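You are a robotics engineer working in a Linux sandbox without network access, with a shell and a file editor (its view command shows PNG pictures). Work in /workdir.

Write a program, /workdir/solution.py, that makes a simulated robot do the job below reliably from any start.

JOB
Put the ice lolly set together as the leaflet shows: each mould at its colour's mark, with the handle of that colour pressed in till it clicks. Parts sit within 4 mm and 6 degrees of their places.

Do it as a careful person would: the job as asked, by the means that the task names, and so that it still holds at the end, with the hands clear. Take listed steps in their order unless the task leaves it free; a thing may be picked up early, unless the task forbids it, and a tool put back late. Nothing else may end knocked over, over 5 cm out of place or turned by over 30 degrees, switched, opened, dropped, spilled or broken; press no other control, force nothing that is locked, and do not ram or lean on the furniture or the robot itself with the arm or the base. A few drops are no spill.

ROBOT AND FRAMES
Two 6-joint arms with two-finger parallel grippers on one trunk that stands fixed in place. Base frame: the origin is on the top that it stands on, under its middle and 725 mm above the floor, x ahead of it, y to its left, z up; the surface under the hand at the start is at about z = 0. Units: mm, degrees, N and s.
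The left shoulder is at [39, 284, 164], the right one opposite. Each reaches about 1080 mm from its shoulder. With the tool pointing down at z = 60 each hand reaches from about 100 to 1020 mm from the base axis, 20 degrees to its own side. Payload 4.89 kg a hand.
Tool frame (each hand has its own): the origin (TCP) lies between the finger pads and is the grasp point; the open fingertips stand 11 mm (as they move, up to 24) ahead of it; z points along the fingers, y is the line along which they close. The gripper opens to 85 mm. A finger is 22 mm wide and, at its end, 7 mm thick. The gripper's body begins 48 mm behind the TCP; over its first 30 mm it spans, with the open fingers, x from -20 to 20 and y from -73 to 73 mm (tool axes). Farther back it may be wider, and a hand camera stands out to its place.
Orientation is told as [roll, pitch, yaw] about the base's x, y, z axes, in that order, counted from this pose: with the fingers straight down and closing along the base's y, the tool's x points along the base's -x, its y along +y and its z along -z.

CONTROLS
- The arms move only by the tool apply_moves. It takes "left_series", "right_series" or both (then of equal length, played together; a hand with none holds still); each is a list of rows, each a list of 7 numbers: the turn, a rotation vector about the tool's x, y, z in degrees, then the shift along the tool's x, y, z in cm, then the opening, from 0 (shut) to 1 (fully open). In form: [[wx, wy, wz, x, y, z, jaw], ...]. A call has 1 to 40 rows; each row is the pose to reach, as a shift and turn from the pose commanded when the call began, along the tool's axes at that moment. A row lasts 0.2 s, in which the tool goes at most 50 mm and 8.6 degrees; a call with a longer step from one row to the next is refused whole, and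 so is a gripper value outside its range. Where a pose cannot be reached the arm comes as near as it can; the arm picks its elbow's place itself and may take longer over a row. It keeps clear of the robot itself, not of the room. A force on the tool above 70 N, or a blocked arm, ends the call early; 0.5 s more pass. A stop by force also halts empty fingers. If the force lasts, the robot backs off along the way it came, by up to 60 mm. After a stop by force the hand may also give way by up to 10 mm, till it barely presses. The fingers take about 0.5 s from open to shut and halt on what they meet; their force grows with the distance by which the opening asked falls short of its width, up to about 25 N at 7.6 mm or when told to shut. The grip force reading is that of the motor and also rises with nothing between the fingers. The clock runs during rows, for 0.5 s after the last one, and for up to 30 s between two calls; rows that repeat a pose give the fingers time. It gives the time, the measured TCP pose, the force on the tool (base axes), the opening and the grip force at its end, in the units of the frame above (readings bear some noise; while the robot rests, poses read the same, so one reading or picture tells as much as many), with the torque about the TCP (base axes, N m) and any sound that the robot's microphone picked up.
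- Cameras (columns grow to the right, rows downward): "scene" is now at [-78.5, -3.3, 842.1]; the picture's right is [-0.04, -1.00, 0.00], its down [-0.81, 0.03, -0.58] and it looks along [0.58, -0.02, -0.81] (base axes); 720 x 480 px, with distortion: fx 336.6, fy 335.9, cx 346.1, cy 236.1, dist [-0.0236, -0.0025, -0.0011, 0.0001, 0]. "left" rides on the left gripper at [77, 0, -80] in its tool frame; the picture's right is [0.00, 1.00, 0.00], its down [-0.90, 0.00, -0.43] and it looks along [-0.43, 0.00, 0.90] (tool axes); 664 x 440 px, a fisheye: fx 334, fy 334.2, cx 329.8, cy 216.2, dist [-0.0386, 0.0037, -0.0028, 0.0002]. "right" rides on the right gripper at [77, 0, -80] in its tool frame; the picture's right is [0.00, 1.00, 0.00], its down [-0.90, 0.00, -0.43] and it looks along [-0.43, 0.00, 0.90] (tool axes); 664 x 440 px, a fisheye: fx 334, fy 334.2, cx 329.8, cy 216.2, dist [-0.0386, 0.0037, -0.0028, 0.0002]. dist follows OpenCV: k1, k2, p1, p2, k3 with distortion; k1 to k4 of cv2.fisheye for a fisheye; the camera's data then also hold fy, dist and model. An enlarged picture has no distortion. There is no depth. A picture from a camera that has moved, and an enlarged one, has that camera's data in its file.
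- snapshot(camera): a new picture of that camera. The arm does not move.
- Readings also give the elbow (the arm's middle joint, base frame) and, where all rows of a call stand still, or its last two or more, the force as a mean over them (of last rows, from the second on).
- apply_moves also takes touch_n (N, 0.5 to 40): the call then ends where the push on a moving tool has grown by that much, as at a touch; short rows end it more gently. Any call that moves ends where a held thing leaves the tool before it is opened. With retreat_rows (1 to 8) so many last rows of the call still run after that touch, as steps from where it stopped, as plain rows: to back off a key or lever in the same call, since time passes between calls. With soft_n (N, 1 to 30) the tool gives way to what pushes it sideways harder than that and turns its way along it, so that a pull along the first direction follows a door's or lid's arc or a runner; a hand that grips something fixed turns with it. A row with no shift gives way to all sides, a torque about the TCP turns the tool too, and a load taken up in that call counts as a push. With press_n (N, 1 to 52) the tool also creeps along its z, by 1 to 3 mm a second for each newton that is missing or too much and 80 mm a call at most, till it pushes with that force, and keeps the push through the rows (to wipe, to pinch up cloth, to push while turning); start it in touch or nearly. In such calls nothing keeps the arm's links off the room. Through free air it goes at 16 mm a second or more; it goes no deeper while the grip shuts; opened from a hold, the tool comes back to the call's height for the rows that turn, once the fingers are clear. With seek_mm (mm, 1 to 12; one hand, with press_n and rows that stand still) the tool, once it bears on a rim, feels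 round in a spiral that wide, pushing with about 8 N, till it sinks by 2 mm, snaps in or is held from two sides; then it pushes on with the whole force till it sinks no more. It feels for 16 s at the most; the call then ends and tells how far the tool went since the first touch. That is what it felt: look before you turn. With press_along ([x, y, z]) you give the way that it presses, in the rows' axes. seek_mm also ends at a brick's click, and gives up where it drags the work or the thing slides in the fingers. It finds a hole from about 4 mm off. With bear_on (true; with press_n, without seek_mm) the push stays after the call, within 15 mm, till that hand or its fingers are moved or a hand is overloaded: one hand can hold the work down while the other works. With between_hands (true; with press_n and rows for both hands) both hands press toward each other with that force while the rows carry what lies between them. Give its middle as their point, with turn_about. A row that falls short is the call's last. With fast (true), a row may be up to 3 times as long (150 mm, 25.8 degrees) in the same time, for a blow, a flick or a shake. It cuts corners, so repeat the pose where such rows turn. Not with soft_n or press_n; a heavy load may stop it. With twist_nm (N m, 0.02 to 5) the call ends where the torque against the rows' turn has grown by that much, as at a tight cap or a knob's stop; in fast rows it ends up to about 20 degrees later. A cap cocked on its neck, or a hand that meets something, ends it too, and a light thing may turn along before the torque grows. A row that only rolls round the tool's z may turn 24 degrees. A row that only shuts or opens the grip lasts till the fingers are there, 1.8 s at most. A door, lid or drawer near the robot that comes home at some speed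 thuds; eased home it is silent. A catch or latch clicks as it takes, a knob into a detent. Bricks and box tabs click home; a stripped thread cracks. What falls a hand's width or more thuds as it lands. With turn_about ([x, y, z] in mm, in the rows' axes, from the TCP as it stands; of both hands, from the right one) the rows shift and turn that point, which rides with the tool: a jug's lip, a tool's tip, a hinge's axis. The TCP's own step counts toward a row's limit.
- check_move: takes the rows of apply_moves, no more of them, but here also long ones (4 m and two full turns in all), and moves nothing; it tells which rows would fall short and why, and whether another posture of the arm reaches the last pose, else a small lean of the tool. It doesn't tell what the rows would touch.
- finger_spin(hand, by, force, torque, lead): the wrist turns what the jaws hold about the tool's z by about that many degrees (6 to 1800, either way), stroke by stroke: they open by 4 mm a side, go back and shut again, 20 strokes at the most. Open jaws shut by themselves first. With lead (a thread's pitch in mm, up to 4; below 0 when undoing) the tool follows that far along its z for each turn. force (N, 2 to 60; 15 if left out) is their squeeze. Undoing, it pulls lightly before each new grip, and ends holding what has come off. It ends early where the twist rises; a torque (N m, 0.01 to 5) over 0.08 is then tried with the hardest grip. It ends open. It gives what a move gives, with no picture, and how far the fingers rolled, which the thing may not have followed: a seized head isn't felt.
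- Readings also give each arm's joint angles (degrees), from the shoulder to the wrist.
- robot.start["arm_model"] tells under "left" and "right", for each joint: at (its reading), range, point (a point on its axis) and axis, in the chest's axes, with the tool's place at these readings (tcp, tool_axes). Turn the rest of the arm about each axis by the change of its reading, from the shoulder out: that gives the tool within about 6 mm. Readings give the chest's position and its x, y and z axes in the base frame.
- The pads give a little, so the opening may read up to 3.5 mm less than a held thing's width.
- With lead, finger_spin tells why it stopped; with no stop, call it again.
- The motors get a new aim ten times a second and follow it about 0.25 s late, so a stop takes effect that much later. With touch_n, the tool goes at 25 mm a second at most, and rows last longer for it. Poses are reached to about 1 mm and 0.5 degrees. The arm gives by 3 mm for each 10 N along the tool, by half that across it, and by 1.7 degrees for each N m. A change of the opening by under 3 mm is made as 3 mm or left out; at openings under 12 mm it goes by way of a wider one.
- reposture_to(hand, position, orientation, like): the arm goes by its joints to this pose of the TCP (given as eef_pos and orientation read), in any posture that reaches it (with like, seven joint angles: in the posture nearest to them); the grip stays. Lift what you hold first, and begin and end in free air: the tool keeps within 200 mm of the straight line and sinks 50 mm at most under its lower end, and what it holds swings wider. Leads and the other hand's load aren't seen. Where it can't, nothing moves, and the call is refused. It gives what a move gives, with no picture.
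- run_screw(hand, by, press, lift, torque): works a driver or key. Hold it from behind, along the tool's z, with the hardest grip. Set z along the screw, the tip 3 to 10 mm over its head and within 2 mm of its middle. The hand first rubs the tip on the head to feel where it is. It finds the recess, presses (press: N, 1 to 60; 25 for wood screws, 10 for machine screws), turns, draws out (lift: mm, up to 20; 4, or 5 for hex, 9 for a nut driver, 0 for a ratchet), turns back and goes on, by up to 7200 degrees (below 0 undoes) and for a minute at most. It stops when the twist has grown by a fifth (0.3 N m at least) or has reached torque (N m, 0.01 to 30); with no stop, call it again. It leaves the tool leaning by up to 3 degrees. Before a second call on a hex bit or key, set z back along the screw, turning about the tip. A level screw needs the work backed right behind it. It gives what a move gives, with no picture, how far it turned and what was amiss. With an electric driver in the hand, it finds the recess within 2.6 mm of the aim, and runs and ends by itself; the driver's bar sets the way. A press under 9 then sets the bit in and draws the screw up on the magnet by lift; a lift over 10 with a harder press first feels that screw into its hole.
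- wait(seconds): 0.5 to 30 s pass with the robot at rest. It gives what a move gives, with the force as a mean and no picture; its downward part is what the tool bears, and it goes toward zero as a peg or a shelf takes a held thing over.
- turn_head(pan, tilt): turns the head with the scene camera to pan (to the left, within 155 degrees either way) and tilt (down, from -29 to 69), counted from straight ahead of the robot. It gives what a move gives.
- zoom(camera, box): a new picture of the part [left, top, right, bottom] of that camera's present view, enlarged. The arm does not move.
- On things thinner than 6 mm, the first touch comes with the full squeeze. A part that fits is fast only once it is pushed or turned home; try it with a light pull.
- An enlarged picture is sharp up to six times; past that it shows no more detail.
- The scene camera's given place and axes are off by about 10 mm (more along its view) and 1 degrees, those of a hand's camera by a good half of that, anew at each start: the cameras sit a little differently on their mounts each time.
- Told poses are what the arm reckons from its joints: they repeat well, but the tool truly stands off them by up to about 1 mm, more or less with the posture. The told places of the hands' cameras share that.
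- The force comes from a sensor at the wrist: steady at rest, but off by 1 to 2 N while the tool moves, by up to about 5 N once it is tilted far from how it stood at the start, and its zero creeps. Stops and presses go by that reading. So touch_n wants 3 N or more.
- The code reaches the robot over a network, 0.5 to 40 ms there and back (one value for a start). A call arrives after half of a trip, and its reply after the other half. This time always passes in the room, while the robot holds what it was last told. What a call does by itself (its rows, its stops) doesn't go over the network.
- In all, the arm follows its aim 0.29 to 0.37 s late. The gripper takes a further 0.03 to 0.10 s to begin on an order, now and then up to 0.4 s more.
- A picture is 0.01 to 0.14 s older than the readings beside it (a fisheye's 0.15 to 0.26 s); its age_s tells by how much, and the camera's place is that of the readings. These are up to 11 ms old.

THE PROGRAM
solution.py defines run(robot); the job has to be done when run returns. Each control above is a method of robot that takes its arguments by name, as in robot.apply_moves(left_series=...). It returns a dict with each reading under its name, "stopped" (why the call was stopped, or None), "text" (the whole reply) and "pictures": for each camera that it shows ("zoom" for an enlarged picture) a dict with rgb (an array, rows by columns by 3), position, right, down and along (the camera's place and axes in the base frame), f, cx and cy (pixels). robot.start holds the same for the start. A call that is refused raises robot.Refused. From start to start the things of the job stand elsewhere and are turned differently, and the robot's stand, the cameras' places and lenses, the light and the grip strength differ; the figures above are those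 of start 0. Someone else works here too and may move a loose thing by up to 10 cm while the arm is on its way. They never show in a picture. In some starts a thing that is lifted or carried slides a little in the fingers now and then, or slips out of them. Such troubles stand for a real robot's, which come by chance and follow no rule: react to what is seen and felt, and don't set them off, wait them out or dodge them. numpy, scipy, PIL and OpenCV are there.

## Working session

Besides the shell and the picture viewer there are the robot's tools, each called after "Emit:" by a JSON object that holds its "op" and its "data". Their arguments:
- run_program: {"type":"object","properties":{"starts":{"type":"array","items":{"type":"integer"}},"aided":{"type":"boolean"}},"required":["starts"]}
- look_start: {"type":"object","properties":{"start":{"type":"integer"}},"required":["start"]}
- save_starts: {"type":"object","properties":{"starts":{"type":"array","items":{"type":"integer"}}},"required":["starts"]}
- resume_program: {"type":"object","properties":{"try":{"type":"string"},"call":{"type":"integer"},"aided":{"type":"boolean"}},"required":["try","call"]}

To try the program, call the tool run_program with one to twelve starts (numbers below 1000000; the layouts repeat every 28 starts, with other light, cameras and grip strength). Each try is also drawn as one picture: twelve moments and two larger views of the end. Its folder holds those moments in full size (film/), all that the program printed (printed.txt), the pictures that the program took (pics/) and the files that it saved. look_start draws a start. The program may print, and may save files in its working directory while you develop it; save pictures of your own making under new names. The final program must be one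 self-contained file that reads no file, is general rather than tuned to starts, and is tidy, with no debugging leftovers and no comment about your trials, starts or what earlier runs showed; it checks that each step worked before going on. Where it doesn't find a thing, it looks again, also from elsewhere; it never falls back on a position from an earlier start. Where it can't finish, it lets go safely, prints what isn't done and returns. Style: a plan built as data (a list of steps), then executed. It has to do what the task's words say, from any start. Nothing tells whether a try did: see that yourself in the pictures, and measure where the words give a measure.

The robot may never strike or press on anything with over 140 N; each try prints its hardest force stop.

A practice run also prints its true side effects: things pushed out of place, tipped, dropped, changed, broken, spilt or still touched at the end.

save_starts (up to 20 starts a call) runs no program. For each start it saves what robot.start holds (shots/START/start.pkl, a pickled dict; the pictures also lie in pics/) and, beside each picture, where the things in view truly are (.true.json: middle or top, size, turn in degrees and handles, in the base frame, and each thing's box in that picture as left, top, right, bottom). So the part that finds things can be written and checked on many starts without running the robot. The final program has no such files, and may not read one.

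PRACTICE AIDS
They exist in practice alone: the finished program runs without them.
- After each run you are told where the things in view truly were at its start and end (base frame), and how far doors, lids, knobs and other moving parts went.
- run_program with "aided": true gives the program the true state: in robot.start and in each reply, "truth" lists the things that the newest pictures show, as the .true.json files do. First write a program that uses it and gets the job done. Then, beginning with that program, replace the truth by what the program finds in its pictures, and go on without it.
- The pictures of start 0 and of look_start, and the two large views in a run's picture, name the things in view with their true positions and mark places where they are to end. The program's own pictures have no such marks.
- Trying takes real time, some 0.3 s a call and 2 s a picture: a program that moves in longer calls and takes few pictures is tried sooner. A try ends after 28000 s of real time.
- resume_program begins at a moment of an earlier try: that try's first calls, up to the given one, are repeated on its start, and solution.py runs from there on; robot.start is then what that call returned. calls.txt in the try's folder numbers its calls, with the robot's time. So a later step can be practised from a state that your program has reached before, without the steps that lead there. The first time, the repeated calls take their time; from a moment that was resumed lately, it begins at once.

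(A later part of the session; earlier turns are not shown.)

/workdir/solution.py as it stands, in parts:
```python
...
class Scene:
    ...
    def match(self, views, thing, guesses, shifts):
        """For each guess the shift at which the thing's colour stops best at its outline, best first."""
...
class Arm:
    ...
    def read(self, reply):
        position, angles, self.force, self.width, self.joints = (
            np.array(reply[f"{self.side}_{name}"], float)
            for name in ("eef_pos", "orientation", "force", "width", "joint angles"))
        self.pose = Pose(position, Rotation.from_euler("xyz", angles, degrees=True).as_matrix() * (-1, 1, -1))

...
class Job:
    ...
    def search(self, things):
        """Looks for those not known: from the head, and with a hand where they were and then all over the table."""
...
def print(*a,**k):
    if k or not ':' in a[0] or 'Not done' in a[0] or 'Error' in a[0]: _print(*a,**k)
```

Emit:
{"op": "run_program", "data": {"starts": [0,2,4,5,6,7,10,11,12,13,20,27], "aided": true}}

```text
start 0: the program ran to its end; ended at 2697 s after 653 calls; force stops 0; side effects: lolly handle orange on the floor; lolly handle green on the floor; picture: runs/033_start0/film.png
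truly, at the start (base frame, mm): lolly frame middle [390.0, 10.0, 30.0], turned 90.0 degrees; red lolly mould middle [514.0, -368.0, 48.0], turned -30.0 degrees; orange lolly mould middle [367.0, -383.0, 48.0], turned 2.0 degrees; yellow lolly mould middle [465.0, -210.0, 48.0], turned 90.0 degrees; green lolly mould middle [390.0, -210.0, 48.0], turned 90.0 degrees; blue lolly mould middle [390.0, -280.0, 48.0], turned 90.0 degrees; purple lolly mould middle [514.0, -302.0, 48.0], turned 13.0 degrees; red lolly handle middle [450.0, 185.0, 64.0], turned 90.0 degrees; orange lolly handle middle [610.0, 250.0, 64.0], turned 90.0 degrees; yellow lolly handle middle [530.0, 250.0, 64.0], turned 90.0 degrees; green lolly handle middle [610.0, 185.0, 64.0], turned 90.0 degrees; blue lolly handle middle [450.0, 250.0, 64.0], turned 90.0 degrees; purple lolly handle middle [530.0, 185.0, 64.0], turned 90.0 degrees; lolly board middle [500.0, -50.0, 33.0], turned 90.0 degrees; lolly stand middle [550.0, -35.0, 39.0], turned 90.0 degrees; lolly leaflet middle [183.0, -34.0, 133.0], turned 93.0 degrees
truly, at the end (base frame, mm): lolly frame middle [552.0, -40.0, 56.0], turned 90.0 degrees; red lolly mould middle [552.0, -171.0, 58.0], turned -18.0 degrees; orange lolly mould middle [551.0, -119.0, 58.0], turned -29.0 degrees; yellow lolly mould middle [552.0, -67.0, 58.0], turned 89.0 degrees; green lolly mould middle [552.0, -14.0, 58.0], turned 104.0 degrees; blue lolly mould middle [552.0, 37.0, 58.0], turned 122.0 degrees; purple lolly mould middle [552.0, 89.0, 58.0], turned 14.0 degrees; red lolly handle middle [552.0, -171.0, 86.0], turned -178.0 degrees; orange lolly handle middle [1695.0, 530.0, -703.0], turned -133.0 degrees; yellow lolly handle middle [586.0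, 215.0, 31.0], turned -65.0 degrees; green lolly handle middle [1298.0, -112.0, -709.0], turned 79.0 degrees; blue lolly handle middle [552.0, 37.0, 86.0], turned 76.0 degrees; purple lolly handle middle [552.0, 89.0, 86.0], turned -179.0 degrees
Not done: orange handle clicked in; yellow handle clicked in; green handle clicked in; look the set over

start 2: the program ran to its end; ended at 2023 s after 632 calls; force stops 0; side effects: lolly handle green on the floor; picture: runs/033_start2/film.png
truly, at the start (base frame, mm): lolly frame middle [390.0, 10.0, 30.0], turned 90.0 degrees; red lolly mould middle [486.0, -440.0, 36.0], turned -80.0 degrees; orange lolly mould middle [399.0, -421.0, 36.0], turned 65.0 degrees; yellow lolly mould middle [465.0, -210.0, 48.0], turned 90.0 degrees; green lolly mould middle [390.0, -210.0, 48.0], turned 90.0 degrees; blue lolly mould middle [390.0, -280.0, 48.0], turned 90.0 degrees; purple lolly mould middle [465.0, -280.0, 48.0], turned 90.0 degrees; red lolly handle middle [450.0, 185.0, 64.0], turned 90.0 degrees; orange lolly handle middle [610.0, 250.0, 64.0], turned 90.0 degrees; yellow lolly handle middle [530.0, 250.0, 64.0], turned 90.0 degrees; green lolly handle middle [610.0, 185.0, 64.0], turned 90.0 degrees; blue lolly handle middle [450.0, 250.0, 64.0], turned 90.0 degrees; purple lolly handle middle [530.0, 185.0, 64.0], turned 90.0 degrees; lolly board middle [500.0, -50.0, 33.0], turned 90.0 degrees; lolly stand middle [550.0, -35.0, 39.0], turned 90.0 degrees
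truly, at the end (base frame, mm): lolly frame middle [549.0, -35.0, 56.0], turned 90.0 degrees; red lolly mould middle [550.0, -166.0, 58.0], turned -64.0 degrees; orange lolly mould middle [551.0, -112.0, 58.0], turned 79.0 degrees; yellow lolly mould middle [550.0, -61.0, 58.0], turned 90.0 degrees; green lolly mould middle [549.0, -9.0, 58.0], turned 105.0 degrees; blue lolly mould middle [550.0, 43.0, 58.0], turned 91.0 degrees; purple lolly mould middle [548.0, 94.0, 58.0], turned 120.0 degrees; red lolly handle middle [550.0, -166.0, 86.0], turned -84.0 degrees; orange lolly handle middle [551.0, -112.0, 86.0], turned 71.0 degrees; yellow lolly handle middle [550.0, -61.0, 86.0], turned 101.0 degrees; green lolly handle middle [1600.0, 228.0, -705.0], turned 105.0 degrees; blue lolly handle middle [491.0, 220.0, 34.0], turned 69.0 degrees; purple lolly handle middle [548.0, 94.0, 86.0], turned 150.0 degrees
Not done: green handle clicked in; blue handle clicked in; look the set over

start 4: the program ran to its end; ended at 905 s after 408 calls; force stops 0; side effects: none; picture: runs/033_start4/film.png
truly, at the start (base frame, mm): lolly frame middle [390.0, 10.0, 30.0], turned 90.0 degrees; red lolly mould middle [465.0, -350.0, 48.0], turned 90.0 degrees; orange lolly mould middle [422.0, -414.0, 36.0], turned -36.0 degrees; yellow lolly mould middle [465.0, -210.0, 48.0], turned 90.0 degrees; green lolly mould middle [390.0, -210.0, 48.0], turned 90.0 degrees; blue lolly mould middle [390.0, -280.0, 48.0], turned 90.0 degrees; purple lolly mould middle [504.0, -283.0, 48.0], turned 37.0 degrees; red lolly handle middle [450.0, 185.0, 64.0], turned 90.0 degrees; orange lolly handle middle [610.0, 250.0, 64.0], turned 90.0 degrees; yellow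 lolly handle middle [530.0, 250.0, 64.0], turned 90.0 degrees; green lolly handle middle [610.0, 185.0, 64.0], turned 90.0 degrees; blue lolly handle middle [450.0, 250.0, 64.0], turned 90.0 degrees; purple lolly handle middle [530.0, 185.0, 64.0], turned 90.0 degrees; lolly board middle [500.0, -50.0, 33.0], turned 90.0 degrees; lolly stand middle [550.0, -35.0, 39.0], turned 90.0 degrees; lolly leaflet middle [201.0, -48.0, 133.0], turned 100.0 degrees
truly, at the end (base frame, mm): lolly frame middle [550.0, -34.0, 56.0], turned 90.0 degrees; red lolly mould middle [550.0, -163.0, 58.0], turned 119.0 degrees; orange lolly mould middle [549.0, -113.0, 58.0], turned -51.0 degrees; yellow lolly mould middle [550.0, -60.0, 58.0], turned 105.0 degrees; green lolly mould middle [551.0, -9.0, 58.0], turned 105.0 degrees; blue lolly mould middle [550.0, 43.0, 58.0], turned 120.0 degrees; purple lolly mould middle [550.0, 96.0, 58.0], turned 82.0 degrees; red lolly handle middle [550.0, -163.0, 86.0], turned 61.0 degrees; orange lolly handle middle [549.0, -113.0, 86.0], turned -49.0 degrees; yellow lolly handle middle [550.0, -60.0, 86.0], turned 174.0 degrees; green lolly handle middle [551.0, -9.0, 86.0], turned -83.0 degrees; blue lolly handle middle [550.0, 43.0, 86.0], turned 161.0 degrees; purple lolly handle middle [550.0, 96.0, 86.0], turned -87.0 degrees
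The lolly set is put together.

start 5: the program ran to its end; ended at 2226 s after 598 calls; force stops 0; side effects: lolly handle orange on the floor; picture: runs/033_start5/film.png
truly, at the start (base frame, mm): lolly frame middle [269.0, -71.0, 30.0], turned 135.0 degrees; red lolly mould middle [651.0, -286.0, 36.0], turned 85.0 degrees; orange lolly mould middle [575.0, -401.0, 36.0], turned -85.0 degrees; yellow lolly mould middle [477.0, -173.0, 48.0], turned 135.0 degrees; green lolly mould middle [424.0, -226.0, 48.0], turned 135.0 degrees; blue lolly mould middle [474.0, -276.0, 48.0], turned 135.0 degrees; purple lolly mould middle [569.0, -206.0, 48.0], turned 178.0 degrees; red lolly handle middle [187.0, 95.0, 64.0], turned 135.0 degrees; orange lolly handle middle [255.0, 255.0, 64.0], turned 135.0 degrees; yellow lolly handle middle [198.0, 198.0, 64.0], turned 135.0 degrees; green lolly handle middle [301.0, 209.0, 64.0], turned 135.0 degrees; blue lolly handle middle [141.0, 141.0, 64.0], turned 135.0 degrees; purple lolly handle middle [244.0, 152.0, 64.0], turned 135.0 degrees; lolly leaflet middle [230.0, -296.0, 133.0], turned 128.0 degrees; lolly board middle [389.0, -35.0, 33.0], turned 135.0 degrees; lolly stand middle [414.0, 11.0, 39.0], turned 135.0 degrees
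truly, at the end (base frame, mm): lolly frame middle [414.0, 11.0, 56.0], turned 135.0 degrees; red lolly mould middle [506.0, -81.0, 58.0], turned 86.0 degrees; orange lolly mould middle [469.0, -45.0, 58.0], turned -68.0 degrees; yellow lolly mould middle [432.0, -8.0, 58.0], turned 150.0 degrees; green lolly mould middle [394.0, 29.0, 58.0], turned 150.0 degrees; blue lolly mould middle [359.0, 67.0, 58.0], turned 150.0 degrees; purple lolly mould middle [323.0, 104.0, 58.0], turned -165.0 degrees; red lolly handle middle [506.0, -81.0, 86.0], turned -115.0 degrees; orange lolly handle middle [823.0, 704.0, -703.0], turned -83.0 degrees; yellow lolly handle middle [432.0, -8.0, 86.0], turned -118.0 degrees; green lolly handle middle [394.0, 29.0, 86.0], turned -77.0 degrees; blue lolly handle middle [359.0, 67.0, 86.0], turned -87.0 degrees; purple lolly handle middle [323.0, 104.0, 86.0], turned -69.0 degrees
Not done: orange handle clicked in; look the set over

start 6: the program ran to its end; ended at 1403 s after 602 calls; force stops 0; side effects: none; picture: runs/033_start6/film.png
truly, at the start (base frame, mm): lolly frame middle [390.0, -140.0, 30.0], turned 90.0 degrees; red lolly mould middle [504.0, -495.0, 48.0], turned -46.0 degrees; orange lolly mould middle [372.0, -536.0, 48.0], turned 10.0 degrees; yellow lolly mould middle [465.0, -360.0, 48.0], turned 90.0 degrees; green lolly mould middle [390.0, -360.0, 48.0], turned 90.0 degrees; blue lolly mould middle [390.0, -430.0, 48.0], turned 90.0 degrees; purple lolly mould middle [465.0, -430.0, 48.0], turned 90.0 degrees; red lolly handle middle [450.0, 35.0, 64.0], turned 90.0 degrees; orange lolly handle middle [610.0, 100.0, 64.0], turned 90.0 degrees; yellow lolly handle middle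 [530.0, 100.0, 64.0], turned 90.0 degrees; green lolly handle middle [610.0, 35.0, 64.0], turned 90.0 degrees; blue lolly handle middle [450.0, 100.0, 64.0], turned 90.0 degrees; purple lolly handle middle [530.0, 35.0, 64.0], turned 90.0 degrees; lolly board middle [500.0, -200.0, 33.0], turned 90.0 degrees; lolly stand middle [550.0, -185.0, 39.0], turned 90.0 degrees; lolly leaflet middle [197.0, -115.0, 133.0], turned 88.0 degrees
truly, at the end (base frame, mm): lolly frame middle [550.0, -184.0, 56.0], turned 90.0 degrees; red lolly mould middle [550.0, -313.0, 58.0], turned -30.0 degrees; orange lolly mould middle [551.0, -262.0, 58.0], turned 40.0 degrees; yellow lolly mould middle [550.0, -210.0, 58.0], turned 105.0 degrees; green lolly mould middle [550.0, -157.0, 58.0], turned 90.0 degrees; blue lolly mould middle [550.0, -104.0, 58.0], turned 135.0 degrees; purple lolly mould middle [549.0, -54.0, 58.0], turned 135.0 degrees; red lolly handle middle [550.0, -313.0, 86.0], turned 108.0 degrees; orange lolly handle middle [561.0, 70.0, 34.0], turned 120.0 degrees; yellow lolly handle middle [550.0, -210.0, 86.0], turned 11.0 degrees; green lolly handle middle [550.0, -157.0, 86.0], turned 150.0 degrees; blue lolly handle middle [550.0, -104.0, 86.0], turned -12.0 degrees; purple lolly handle middle [549.0, -54.0, 86.0], turned 95.0 degrees
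Not done: orange handle clicked in; look the set over

start 7: the program ran to its end; ended at 3928 s after 865 calls; force stops 0; side effects: lolly handle orange on the floor; lolly handle yellow on the floor; lolly handle green on the floor; lolly handle blue on the floor; picture: runs/033_start7/film.png
truly, at the start (base frame, mm): lolly frame middle [269.0, -71.0, 30.0], turned 135.0 degrees; red lolly mould middle [658.0, -289.0, 36.0], turned -155.0 degrees; orange lolly mould middle [563.0, -403.0, 36.0], turned 117.0 degrees; yellow lolly mould middle [477.0, -173.0, 48.0], turned 135.0 degrees; green lolly mould middle [424.0, -226.0, 48.0], turned 135.0 degrees; blue lolly mould middle [512.0, -260.0, 48.0], turned -118.0 degrees; purple lolly mould middle [554.0, -188.0, 48.0], turned -165.0 degrees; red lolly handle middle [187.0, 95.0, 64.0], turned 135.0 degrees; orange lolly handle middle [255.0, 255.0, 64.0], turned 135.0 degrees; yellow lolly handle middle [198.0, 198.0, 64.0], turned 135.0 degrees; green lolly handle middle [301.0, 209.0, 64.0], turned 135.0 degrees; blue lolly handle middle [141.0, 141.0, 64.0], turned 135.0 degrees; purple lolly handle middle [244.0, 152.0, 64.0], turned 135.0 degrees; lolly stand middle [414.0, 11.0, 39.0], turned 135.0 degrees; lolly leaflet middle [258.0, -345.0, 133.0], turned 126.0 degrees; lolly board middle [389.0, -35.0, 33.0], turned 135.0 degrees
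truly, at the end (base frame, mm): lolly frame middle [413.0, 11.0, 56.0], turned 135.0 degrees; red lolly mould middle [505.0, -82.0, 58.0], turned -154.0 degrees; orange lolly mould middle [469.0, -44.0, 58.0], turned 118.0 degrees; yellow lolly mould middle [432.0, -9.0, 58.0], turned 149.0 degrees; green lolly mould middle [395.0, 29.0, 58.0], turned 150.0 degrees; blue lolly mould middle [358.0, 65.0, 58.0], turned -103.0 degrees; purple lolly mould middle [321.0, 103.0, 58.0], turned -151.0 degrees; red lolly handle middle [505.0, -82.0, 86.0], turned 69.0 degrees; yellow lolly handle middle [753.0, 656.0, -703.0], turned -75.0 degrees; green lolly handle middle [1438.0, -322.0, -703.0], turned 54.0 degrees; purple lolly handle middle [321.0, 103.0, 86.0], turned -8.0 degrees
Not done: orange handle clicked in; yellow handle clicked in; green handle clicked in; blue handle clicked in; look the set over; leaflet back in its place

start 10: the program ran to its end; ended at 1558 s after 644 calls; force stops 0; side effects: none; picture: runs/033_start10/film.png
truly, at the start (base frame, mm): lolly frame middle [390.0, -90.0, 30.0], turned 90.0 degrees; red lolly mould middle [513.0, -485.0, 48.0], turned 142.0 degrees; orange lolly mould middle [430.0, -541.0, 36.0], turned 93.0 degrees; yellow lolly mould middle [465.0, -310.0, 48.0], turned 90.0 degrees; green lolly mould middle [390.0, -310.0, 48.0], turned 90.0 degrees; blue lolly mould middle [390.0, -380.0, 48.0], turned 90.0 degrees; purple lolly mould middle [465.0, -380.0, 48.0], turned 90.0 degrees; red lolly handle middle [450.0, 85.0, 64.0], turned 90.0 degrees; orange lolly handle middle [610.0, 150.0, 64.0], turned 90.0 degrees; yellow lolly handle middle [530.0, 150.0, 64.0], turned 90.0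 degrees; green lolly handle middle [610.0, 85.0, 64.0], turned 90.0 degrees; blue lolly handle middle [450.0, 150.0, 64.0], turned 90.0 degrees; purple lolly handle middle [530.0, 85.0, 64.0], turned 90.0 degrees; lolly board middle [500.0, -150.0, 33.0], turned 90.0 degrees; lolly stand middle [550.0, -135.0, 39.0], turned 90.0 degrees; lolly leaflet middle [229.0, -141.0, 133.0], turned 89.0 degrees
truly, at the end (base frame, mm): lolly frame middle [554.0, -135.0, 56.0], turned 89.0 degrees; red lolly mould middle [550.0, -264.0, 58.0], turned 155.0 degrees; orange lolly mould middle [553.0, -214.0, 58.0], turned 135.0 degrees; yellow lolly mould middle [554.0, -162.0, 58.0], turned 104.0 degrees; green lolly mould middle [554.0, -110.0, 58.0], turned 119.0 degrees; blue lolly mould middle [556.0, -57.0, 58.0], turned 134.0 degrees; purple lolly mould middle [558.0, -5.0, 58.0], turned 119.0 degrees; red lolly handle middle [550.0, -264.0, 86.0], turned 39.0 degrees; orange lolly handle middle [553.0, -214.0, 86.0], turned 99.0 degrees; yellow lolly handle middle [554.0, -162.0, 86.0], turned 143.0 degrees; green lolly handle middle [650.0, -39.0, 34.0], turned 44.0 degrees; blue lolly handle middle [556.0, -57.0, 86.0], turned -25.0 degrees; purple lolly handle middle [558.0, -5.0, 86.0], turned 68.0 degrees
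Not done: green handle clicked in; look the set over

start 11: the program ran to its end; ended at 1412 s after 569 calls; force stops 0; side effects: none; picture: runs/033_start11/film.png
truly, at the start (base frame, mm): lolly frame middle [390.0, 10.0, 30.0], turned 90.0 degrees; red lolly mould middle [511.0, -377.0, 48.0], turned 4.0 degrees; orange lolly mould middle [389.0, -449.0, 36.0], turned 91.0 degrees; yellow lolly mould middle [465.0, -210.0, 48.0], turned 90.0 degrees; green lolly mould middle [390.0, -210.0, 48.0], turned 90.0 degrees; blue lolly mould middle [390.0, -280.0, 48.0], turned 90.0 degrees; purple lolly mould middle [465.0, -280.0, 48.0], turned 90.0 degrees; red lolly handle middle [450.0, 185.0, 64.0], turned 90.0 degrees; orange lolly handle middle [610.0, 250.0, 64.0], turned 90.0 degrees; yellow lolly handle middle [530.0, 250.0, 64.0], turned 90.0 degrees; green lolly handle middle [610.0, 185.0, 64.0], turned 90.0 degrees; blue lolly handle middle [450.0, 250.0, 64.0], turned 90.0 degrees; purple lolly handle middle [530.0, 185.0, 64.0], turned 90.0 degrees; lolly stand middle [550.0, -35.0, 39.0], turned 90.0 degrees; lolly board middle [500.0, -50.0, 33.0], turned 90.0 degrees; lolly leaflet middle [223.0, -108.0, 133.0], turned 86.0 degrees
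truly, at the end (base frame, mm): lolly frame middle [551.0, -35.0, 56.0], turned 90.0 degrees; red lolly mould middle [550.0, -164.0, 58.0], turned -15.0 degrees; orange lolly mould middle [551.0, -112.0, 58.0], turned 103.0 degrees; yellow lolly mould middle [550.0, -60.0, 58.0], turned 105.0 degrees; green lolly mould middle [551.0, -8.0, 58.0], turned 91.0 degrees; blue lolly mould middle [551.0, 44.0, 58.0], turned 120.0 degrees; purple lolly mould middle [550.0, 96.0, 58.0], turned 120.0 degrees; red lolly handle middle [550.0, -164.0, 86.0], turned 67.0 degrees; orange lolly handle middle [466.0, 158.0, 51.0], turned 11.0 degrees; yellow lolly handle middle [550.0, -60.0, 86.0], turned 112.0 degrees; green lolly handle middle [551.0, -8.0, 86.0], turned 100.0 degrees; blue lolly handle middle [551.0, 44.0, 86.0], turned -165.0 degrees; purple lolly handle middle [550.0, 96.0, 86.0], turned 64.0 degrees
Not done: orange handle clicked in; look the set over

start 12: the program ran to its end; ended at 1385 s after 596 calls; force stops 0; side effects: none; picture: runs/033_start12/film.png
truly, at the start (base frame, mm): lolly frame middle [390.0, 10.0, 30.0], turned 90.0 degrees; red lolly mould middle [413.0, -428.0, 36.0], turned -119.0 degrees; orange lolly mould middle [390.0, -350.0, 48.0], turned 90.0 degrees; yellow lolly mould middle [465.0, -210.0, 48.0], turned 90.0 degrees; green lolly mould middle [390.0, -210.0, 48.0], turned 90.0 degrees; blue lolly mould middle [390.0, -280.0, 48.0], turned 90.0 degrees; purple lolly mould middle [484.0, -314.0, 48.0], turned -146.0 degrees; red lolly handle middle [450.0, 185.0, 64.0], turned 90.0 degrees; orange lolly handle middle [610.0, 250.0, 64.0], turned 90.0 degrees; yellow lolly handle middle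 [530.0, 250.0, 64.0], turned 90.0 degrees; green lolly handle middle [610.0, 185.0, 64.0], turned 90.0 degrees; blue lolly handle middle [450.0, 250.0, 64.0], turned 90.0 degrees; purple lolly handle middle [530.0, 185.0, 64.0], turned 90.0 degrees; lolly board middle [500.0, -50.0, 33.0], turned 90.0 degrees; lolly stand middle [550.0, -35.0, 39.0], turned 90.0 degrees
truly, at the end (base frame, mm): lolly frame middle [548.0, -33.0, 56.0], turned 90.0 degrees; red lolly mould middle [548.0, -163.0, 58.0], turned -92.0 degrees; orange lolly mould middle [548.0, -110.0, 58.0], turned 119.0 degrees; yellow lolly mould middle [547.0, -58.0, 58.0], turned 90.0 degrees; green lolly mould middle [546.0, -6.0, 58.0], turned 106.0 degrees; blue lolly mould middle [546.0, 46.0, 58.0], turned 109.0 degrees; purple lolly mould middle [548.0, 98.0, 58.0], turned -114.0 degrees; red lolly handle middle [548.0, -163.0, 86.0], turned -13.0 degrees; orange lolly handle middle [548.0, -110.0, 86.0], turned 13.0 degrees; yellow lolly handle middle [547.0, -58.0, 86.0], turned -74.0 degrees; green lolly handle middle [546.0, -6.0, 86.0], turned 110.0 degrees; blue lolly handle middle [546.0, 46.0, 86.0], turned -100.0 degrees; purple lolly handle middle [548.0, 98.0, 86.0], turned -131.0 degrees
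Not done: look the set over

start 13: the program ran to its end; ended at 3152 s after 749 calls; force stops 0; side effects: lolly handle blue on the floor; picture: runs/033_start13/film.png
truly, at the start (base frame, mm): lolly frame middle [339.0, -141.0, 30.0], turned 135.0 degrees; red lolly mould middle [709.0, -370.0, 36.0], turned 69.0 degrees; orange lolly mould middle [631.0, -467.0, 36.0], turned -97.0 degrees; yellow lolly mould middle [548.0, -244.0, 48.0], turned 135.0 degrees; green lolly mould middle [495.0, -297.0, 48.0], turned 135.0 degrees; blue lolly mould middle [544.0, -346.0, 48.0], turned 135.0 degrees; purple lolly mould middle [598.0, -293.0, 48.0], turned 135.0 degrees; red lolly handle middle [258.0, 25.0, 64.0], turned 135.0 degrees; orange lolly handle middle [325.0, 184.0, 64.0], turned 135.0 degrees; yellow lolly handle middle [269.0, 127.0, 64.0], turned 135.0 degrees; green lolly handle middle [371.0, 138.0, 64.0], turned 135.0 degrees; blue lolly handle middle [212.0, 71.0, 64.0], turned 135.0 degrees; purple lolly handle middle [315.0, 81.0, 64.0], turned 135.0 degrees; lolly leaflet middle [335.0, -396.0, 133.0], turned 137.0 degrees; lolly stand middle [484.0, -60.0, 39.0], turned 135.0 degrees; lolly board middle [460.0, -106.0, 33.0], turned 135.0 degrees
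truly, at the end (base frame, mm): lolly frame middle [485.0, -60.0, 56.0], turned 135.0 degrees; red lolly mould middle [576.0, -152.0, 58.0], turned 54.0 degrees; orange lolly mould middle [539.0, -115.0, 58.0], turned -83.0 degrees; yellow lolly mould middle [503.0, -79.0, 58.0], turned 150.0 degrees; green lolly mould middle [466.0, -41.0, 58.0], turned 150.0 degrees; blue lolly mould middle [429.0, -6.0, 58.0], turned 150.0 degrees; purple lolly mould middle [394.0, 32.0, 58.0], turned 148.0 degrees; red lolly handle middle [576.0, -152.0, 86.0], turned -105.0 degrees; orange lolly handle middle [539.0, -115.0, 86.0], turned 68.0 degrees; yellow lolly handle middle [503.0, -79.0, 86.0], turned 135.0 degrees; green lolly handle middle [466.0, -41.0, 86.0], turned 157.0 degrees; blue lolly handle middle [746.0, -399.0, -703.0], turned 2.0 degrees; purple lolly handle middle [394.0, 32.0, 86.0], turned 170.0 degrees
Not done: blue handle clicked in; look the set over

start 20: the program ran to its end; ended at 2771 s after 703 calls; force stops 0; side effects: lolly handle orange on the floor; lolly handle green on the floor; picture: runs/033_start20/film.png
truly, at the start (base frame, mm): lolly frame middle [390.0, 10.0, 30.0], turned 90.0 degrees; red lolly mould middle [476.0, -387.0, 48.0], turned -151.0 degrees; orange lolly mould middle [361.0, -443.0, 36.0], turned -34.0 degrees; yellow lolly mould middle [465.0, -210.0, 48.0], turned 90.0 degrees; green lolly mould middle [390.0, -210.0, 48.0], turned 90.0 degrees; blue lolly mould middle [390.0, -280.0, 48.0], turned 90.0 degrees; purple lolly mould middle [465.0, -280.0, 48.0], turned 90.0 degrees; red lolly handle middle [450.0, 185.0, 64.0], turned 90.0 degrees; orange lolly handle middle [610.0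, 250.0, 64.0], turned 90.0 degrees; yellow lolly handle middle [530.0, 250.0, 64.0], turned 90.0 degrees; green lolly handle middle [610.0, 185.0, 64.0], turned 90.0 degrees; blue lolly handle middle [450.0, 250.0, 64.0], turned 90.0 degrees; purple lolly handle middle [530.0, 185.0, 64.0], turned 90.0 degrees; lolly stand middle [550.0, -35.0, 39.0], turned 90.0 degrees; lolly board middle [500.0, -50.0, 33.0], turned 90.0 degrees; lolly leaflet middle [191.0, -140.0, 133.0], turned 89.0 degrees
truly, at the end (base frame, mm): lolly frame middle [550.0, -35.0, 56.0], turned 90.0 degrees; red lolly mould middle [550.0, -165.0, 58.0], turned -151.0 degrees; orange lolly mould middle [549.0, -113.0, 58.0], turned -19.0 degrees; yellow lolly mould middle [551.0, -60.0, 58.0], turned 105.0 degrees; green lolly mould middle [550.0, -8.0, 58.0], turned 143.0 degrees; blue lolly mould middle [550.0, 42.0, 58.0], turned 120.0 degrees; purple lolly mould middle [550.0, 94.0, 58.0], turned 120.0 degrees; red lolly handle middle [550.0, -165.0, 86.0], turned 169.0 degrees; orange lolly handle middle [1352.0, 852.0, -703.0], turned 99.0 degrees; yellow lolly handle middle [551.0, -60.0, 86.0], turned -144.0 degrees; green lolly handle middle [535.0, 107.0, -703.0], turned 82.0 degrees; blue lolly handle middle [550.0, 42.0, 86.0], turned 98.0 degrees; purple lolly handle middle [550.0, 94.0, 86.0], turned -116.0 degrees
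Not done: orange handle clicked in; green handle clicked in; look the set over

start 27: the program ran to its end; ended at 938 s after 434 calls; force stops 0; side effects: none; picture: runs/033_start27/film.png
truly, at the start (base frame, mm): lolly frame middle [269.0, -71.0, 30.0], turned 135.0 degrees; red lolly mould middle [594.0, -369.0, 36.0], turned -152.0 degrees; orange lolly mould middle [523.0, -325.0, 48.0], turned 135.0 degrees; yellow lolly mould middle [477.0, -173.0, 48.0], turned 135.0 degrees; green lolly mould middle [424.0, -226.0, 48.0], turned 135.0 degrees; blue lolly mould middle [474.0, -276.0, 48.0], turned 135.0 degrees; purple lolly mould middle [527.0, -223.0, 48.0], turned 135.0 degrees; red lolly handle middle [187.0, 95.0, 64.0], turned 135.0 degrees; orange lolly handle middle [255.0, 255.0, 64.0], turned 135.0 degrees; yellow lolly handle middle [198.0, 198.0, 64.0], turned 135.0 degrees; green lolly handle middle [301.0, 209.0, 64.0], turned 135.0 degrees; blue lolly handle middle [141.0, 141.0, 64.0], turned 135.0 degrees; purple lolly handle middle [244.0, 152.0, 64.0], turned 135.0 degrees; lolly leaflet middle [185.0, -223.0, 133.0], turned 133.0 degrees; lolly stand middle [414.0, 11.0, 39.0], turned 135.0 degrees
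truly, at the end (base frame, mm): lolly frame middle [414.0, 10.0, 56.0], turned 135.0 degrees; red lolly mould middle [507.0, -82.0, 58.0], turned -136.0 degrees; orange lolly mould middle [469.0, -46.0, 58.0], turned 140.0 degrees; yellow lolly mould middle [431.0, -8.0, 58.0], turned 150.0 degrees; green lolly mould middle [395.0, 27.0, 58.0], turned 150.0 degrees; blue lolly mould middle [357.0, 66.0, 58.0], turned 151.0 degrees; purple lolly mould middle [323.0, 102.0, 58.0], turned 156.0 degrees; red lolly handle middle [507.0, -82.0, 86.0], turned 75.0 degrees; orange lolly handle middle [469.0, -46.0, 86.0], turned 87.0 degrees; yellow lolly handle middle [431.0, -8.0, 86.0], turned 22.0 degrees; green lolly handle middle [395.0, 27.0, 86.0], turned 63.0 degrees; blue lolly handle middle [357.0, 66.0, 86.0], turned 60.0 degrees; purple lolly handle middle [323.0, 102.0, 86.0], turned 134.0 degrees
The lolly set is put together.
```

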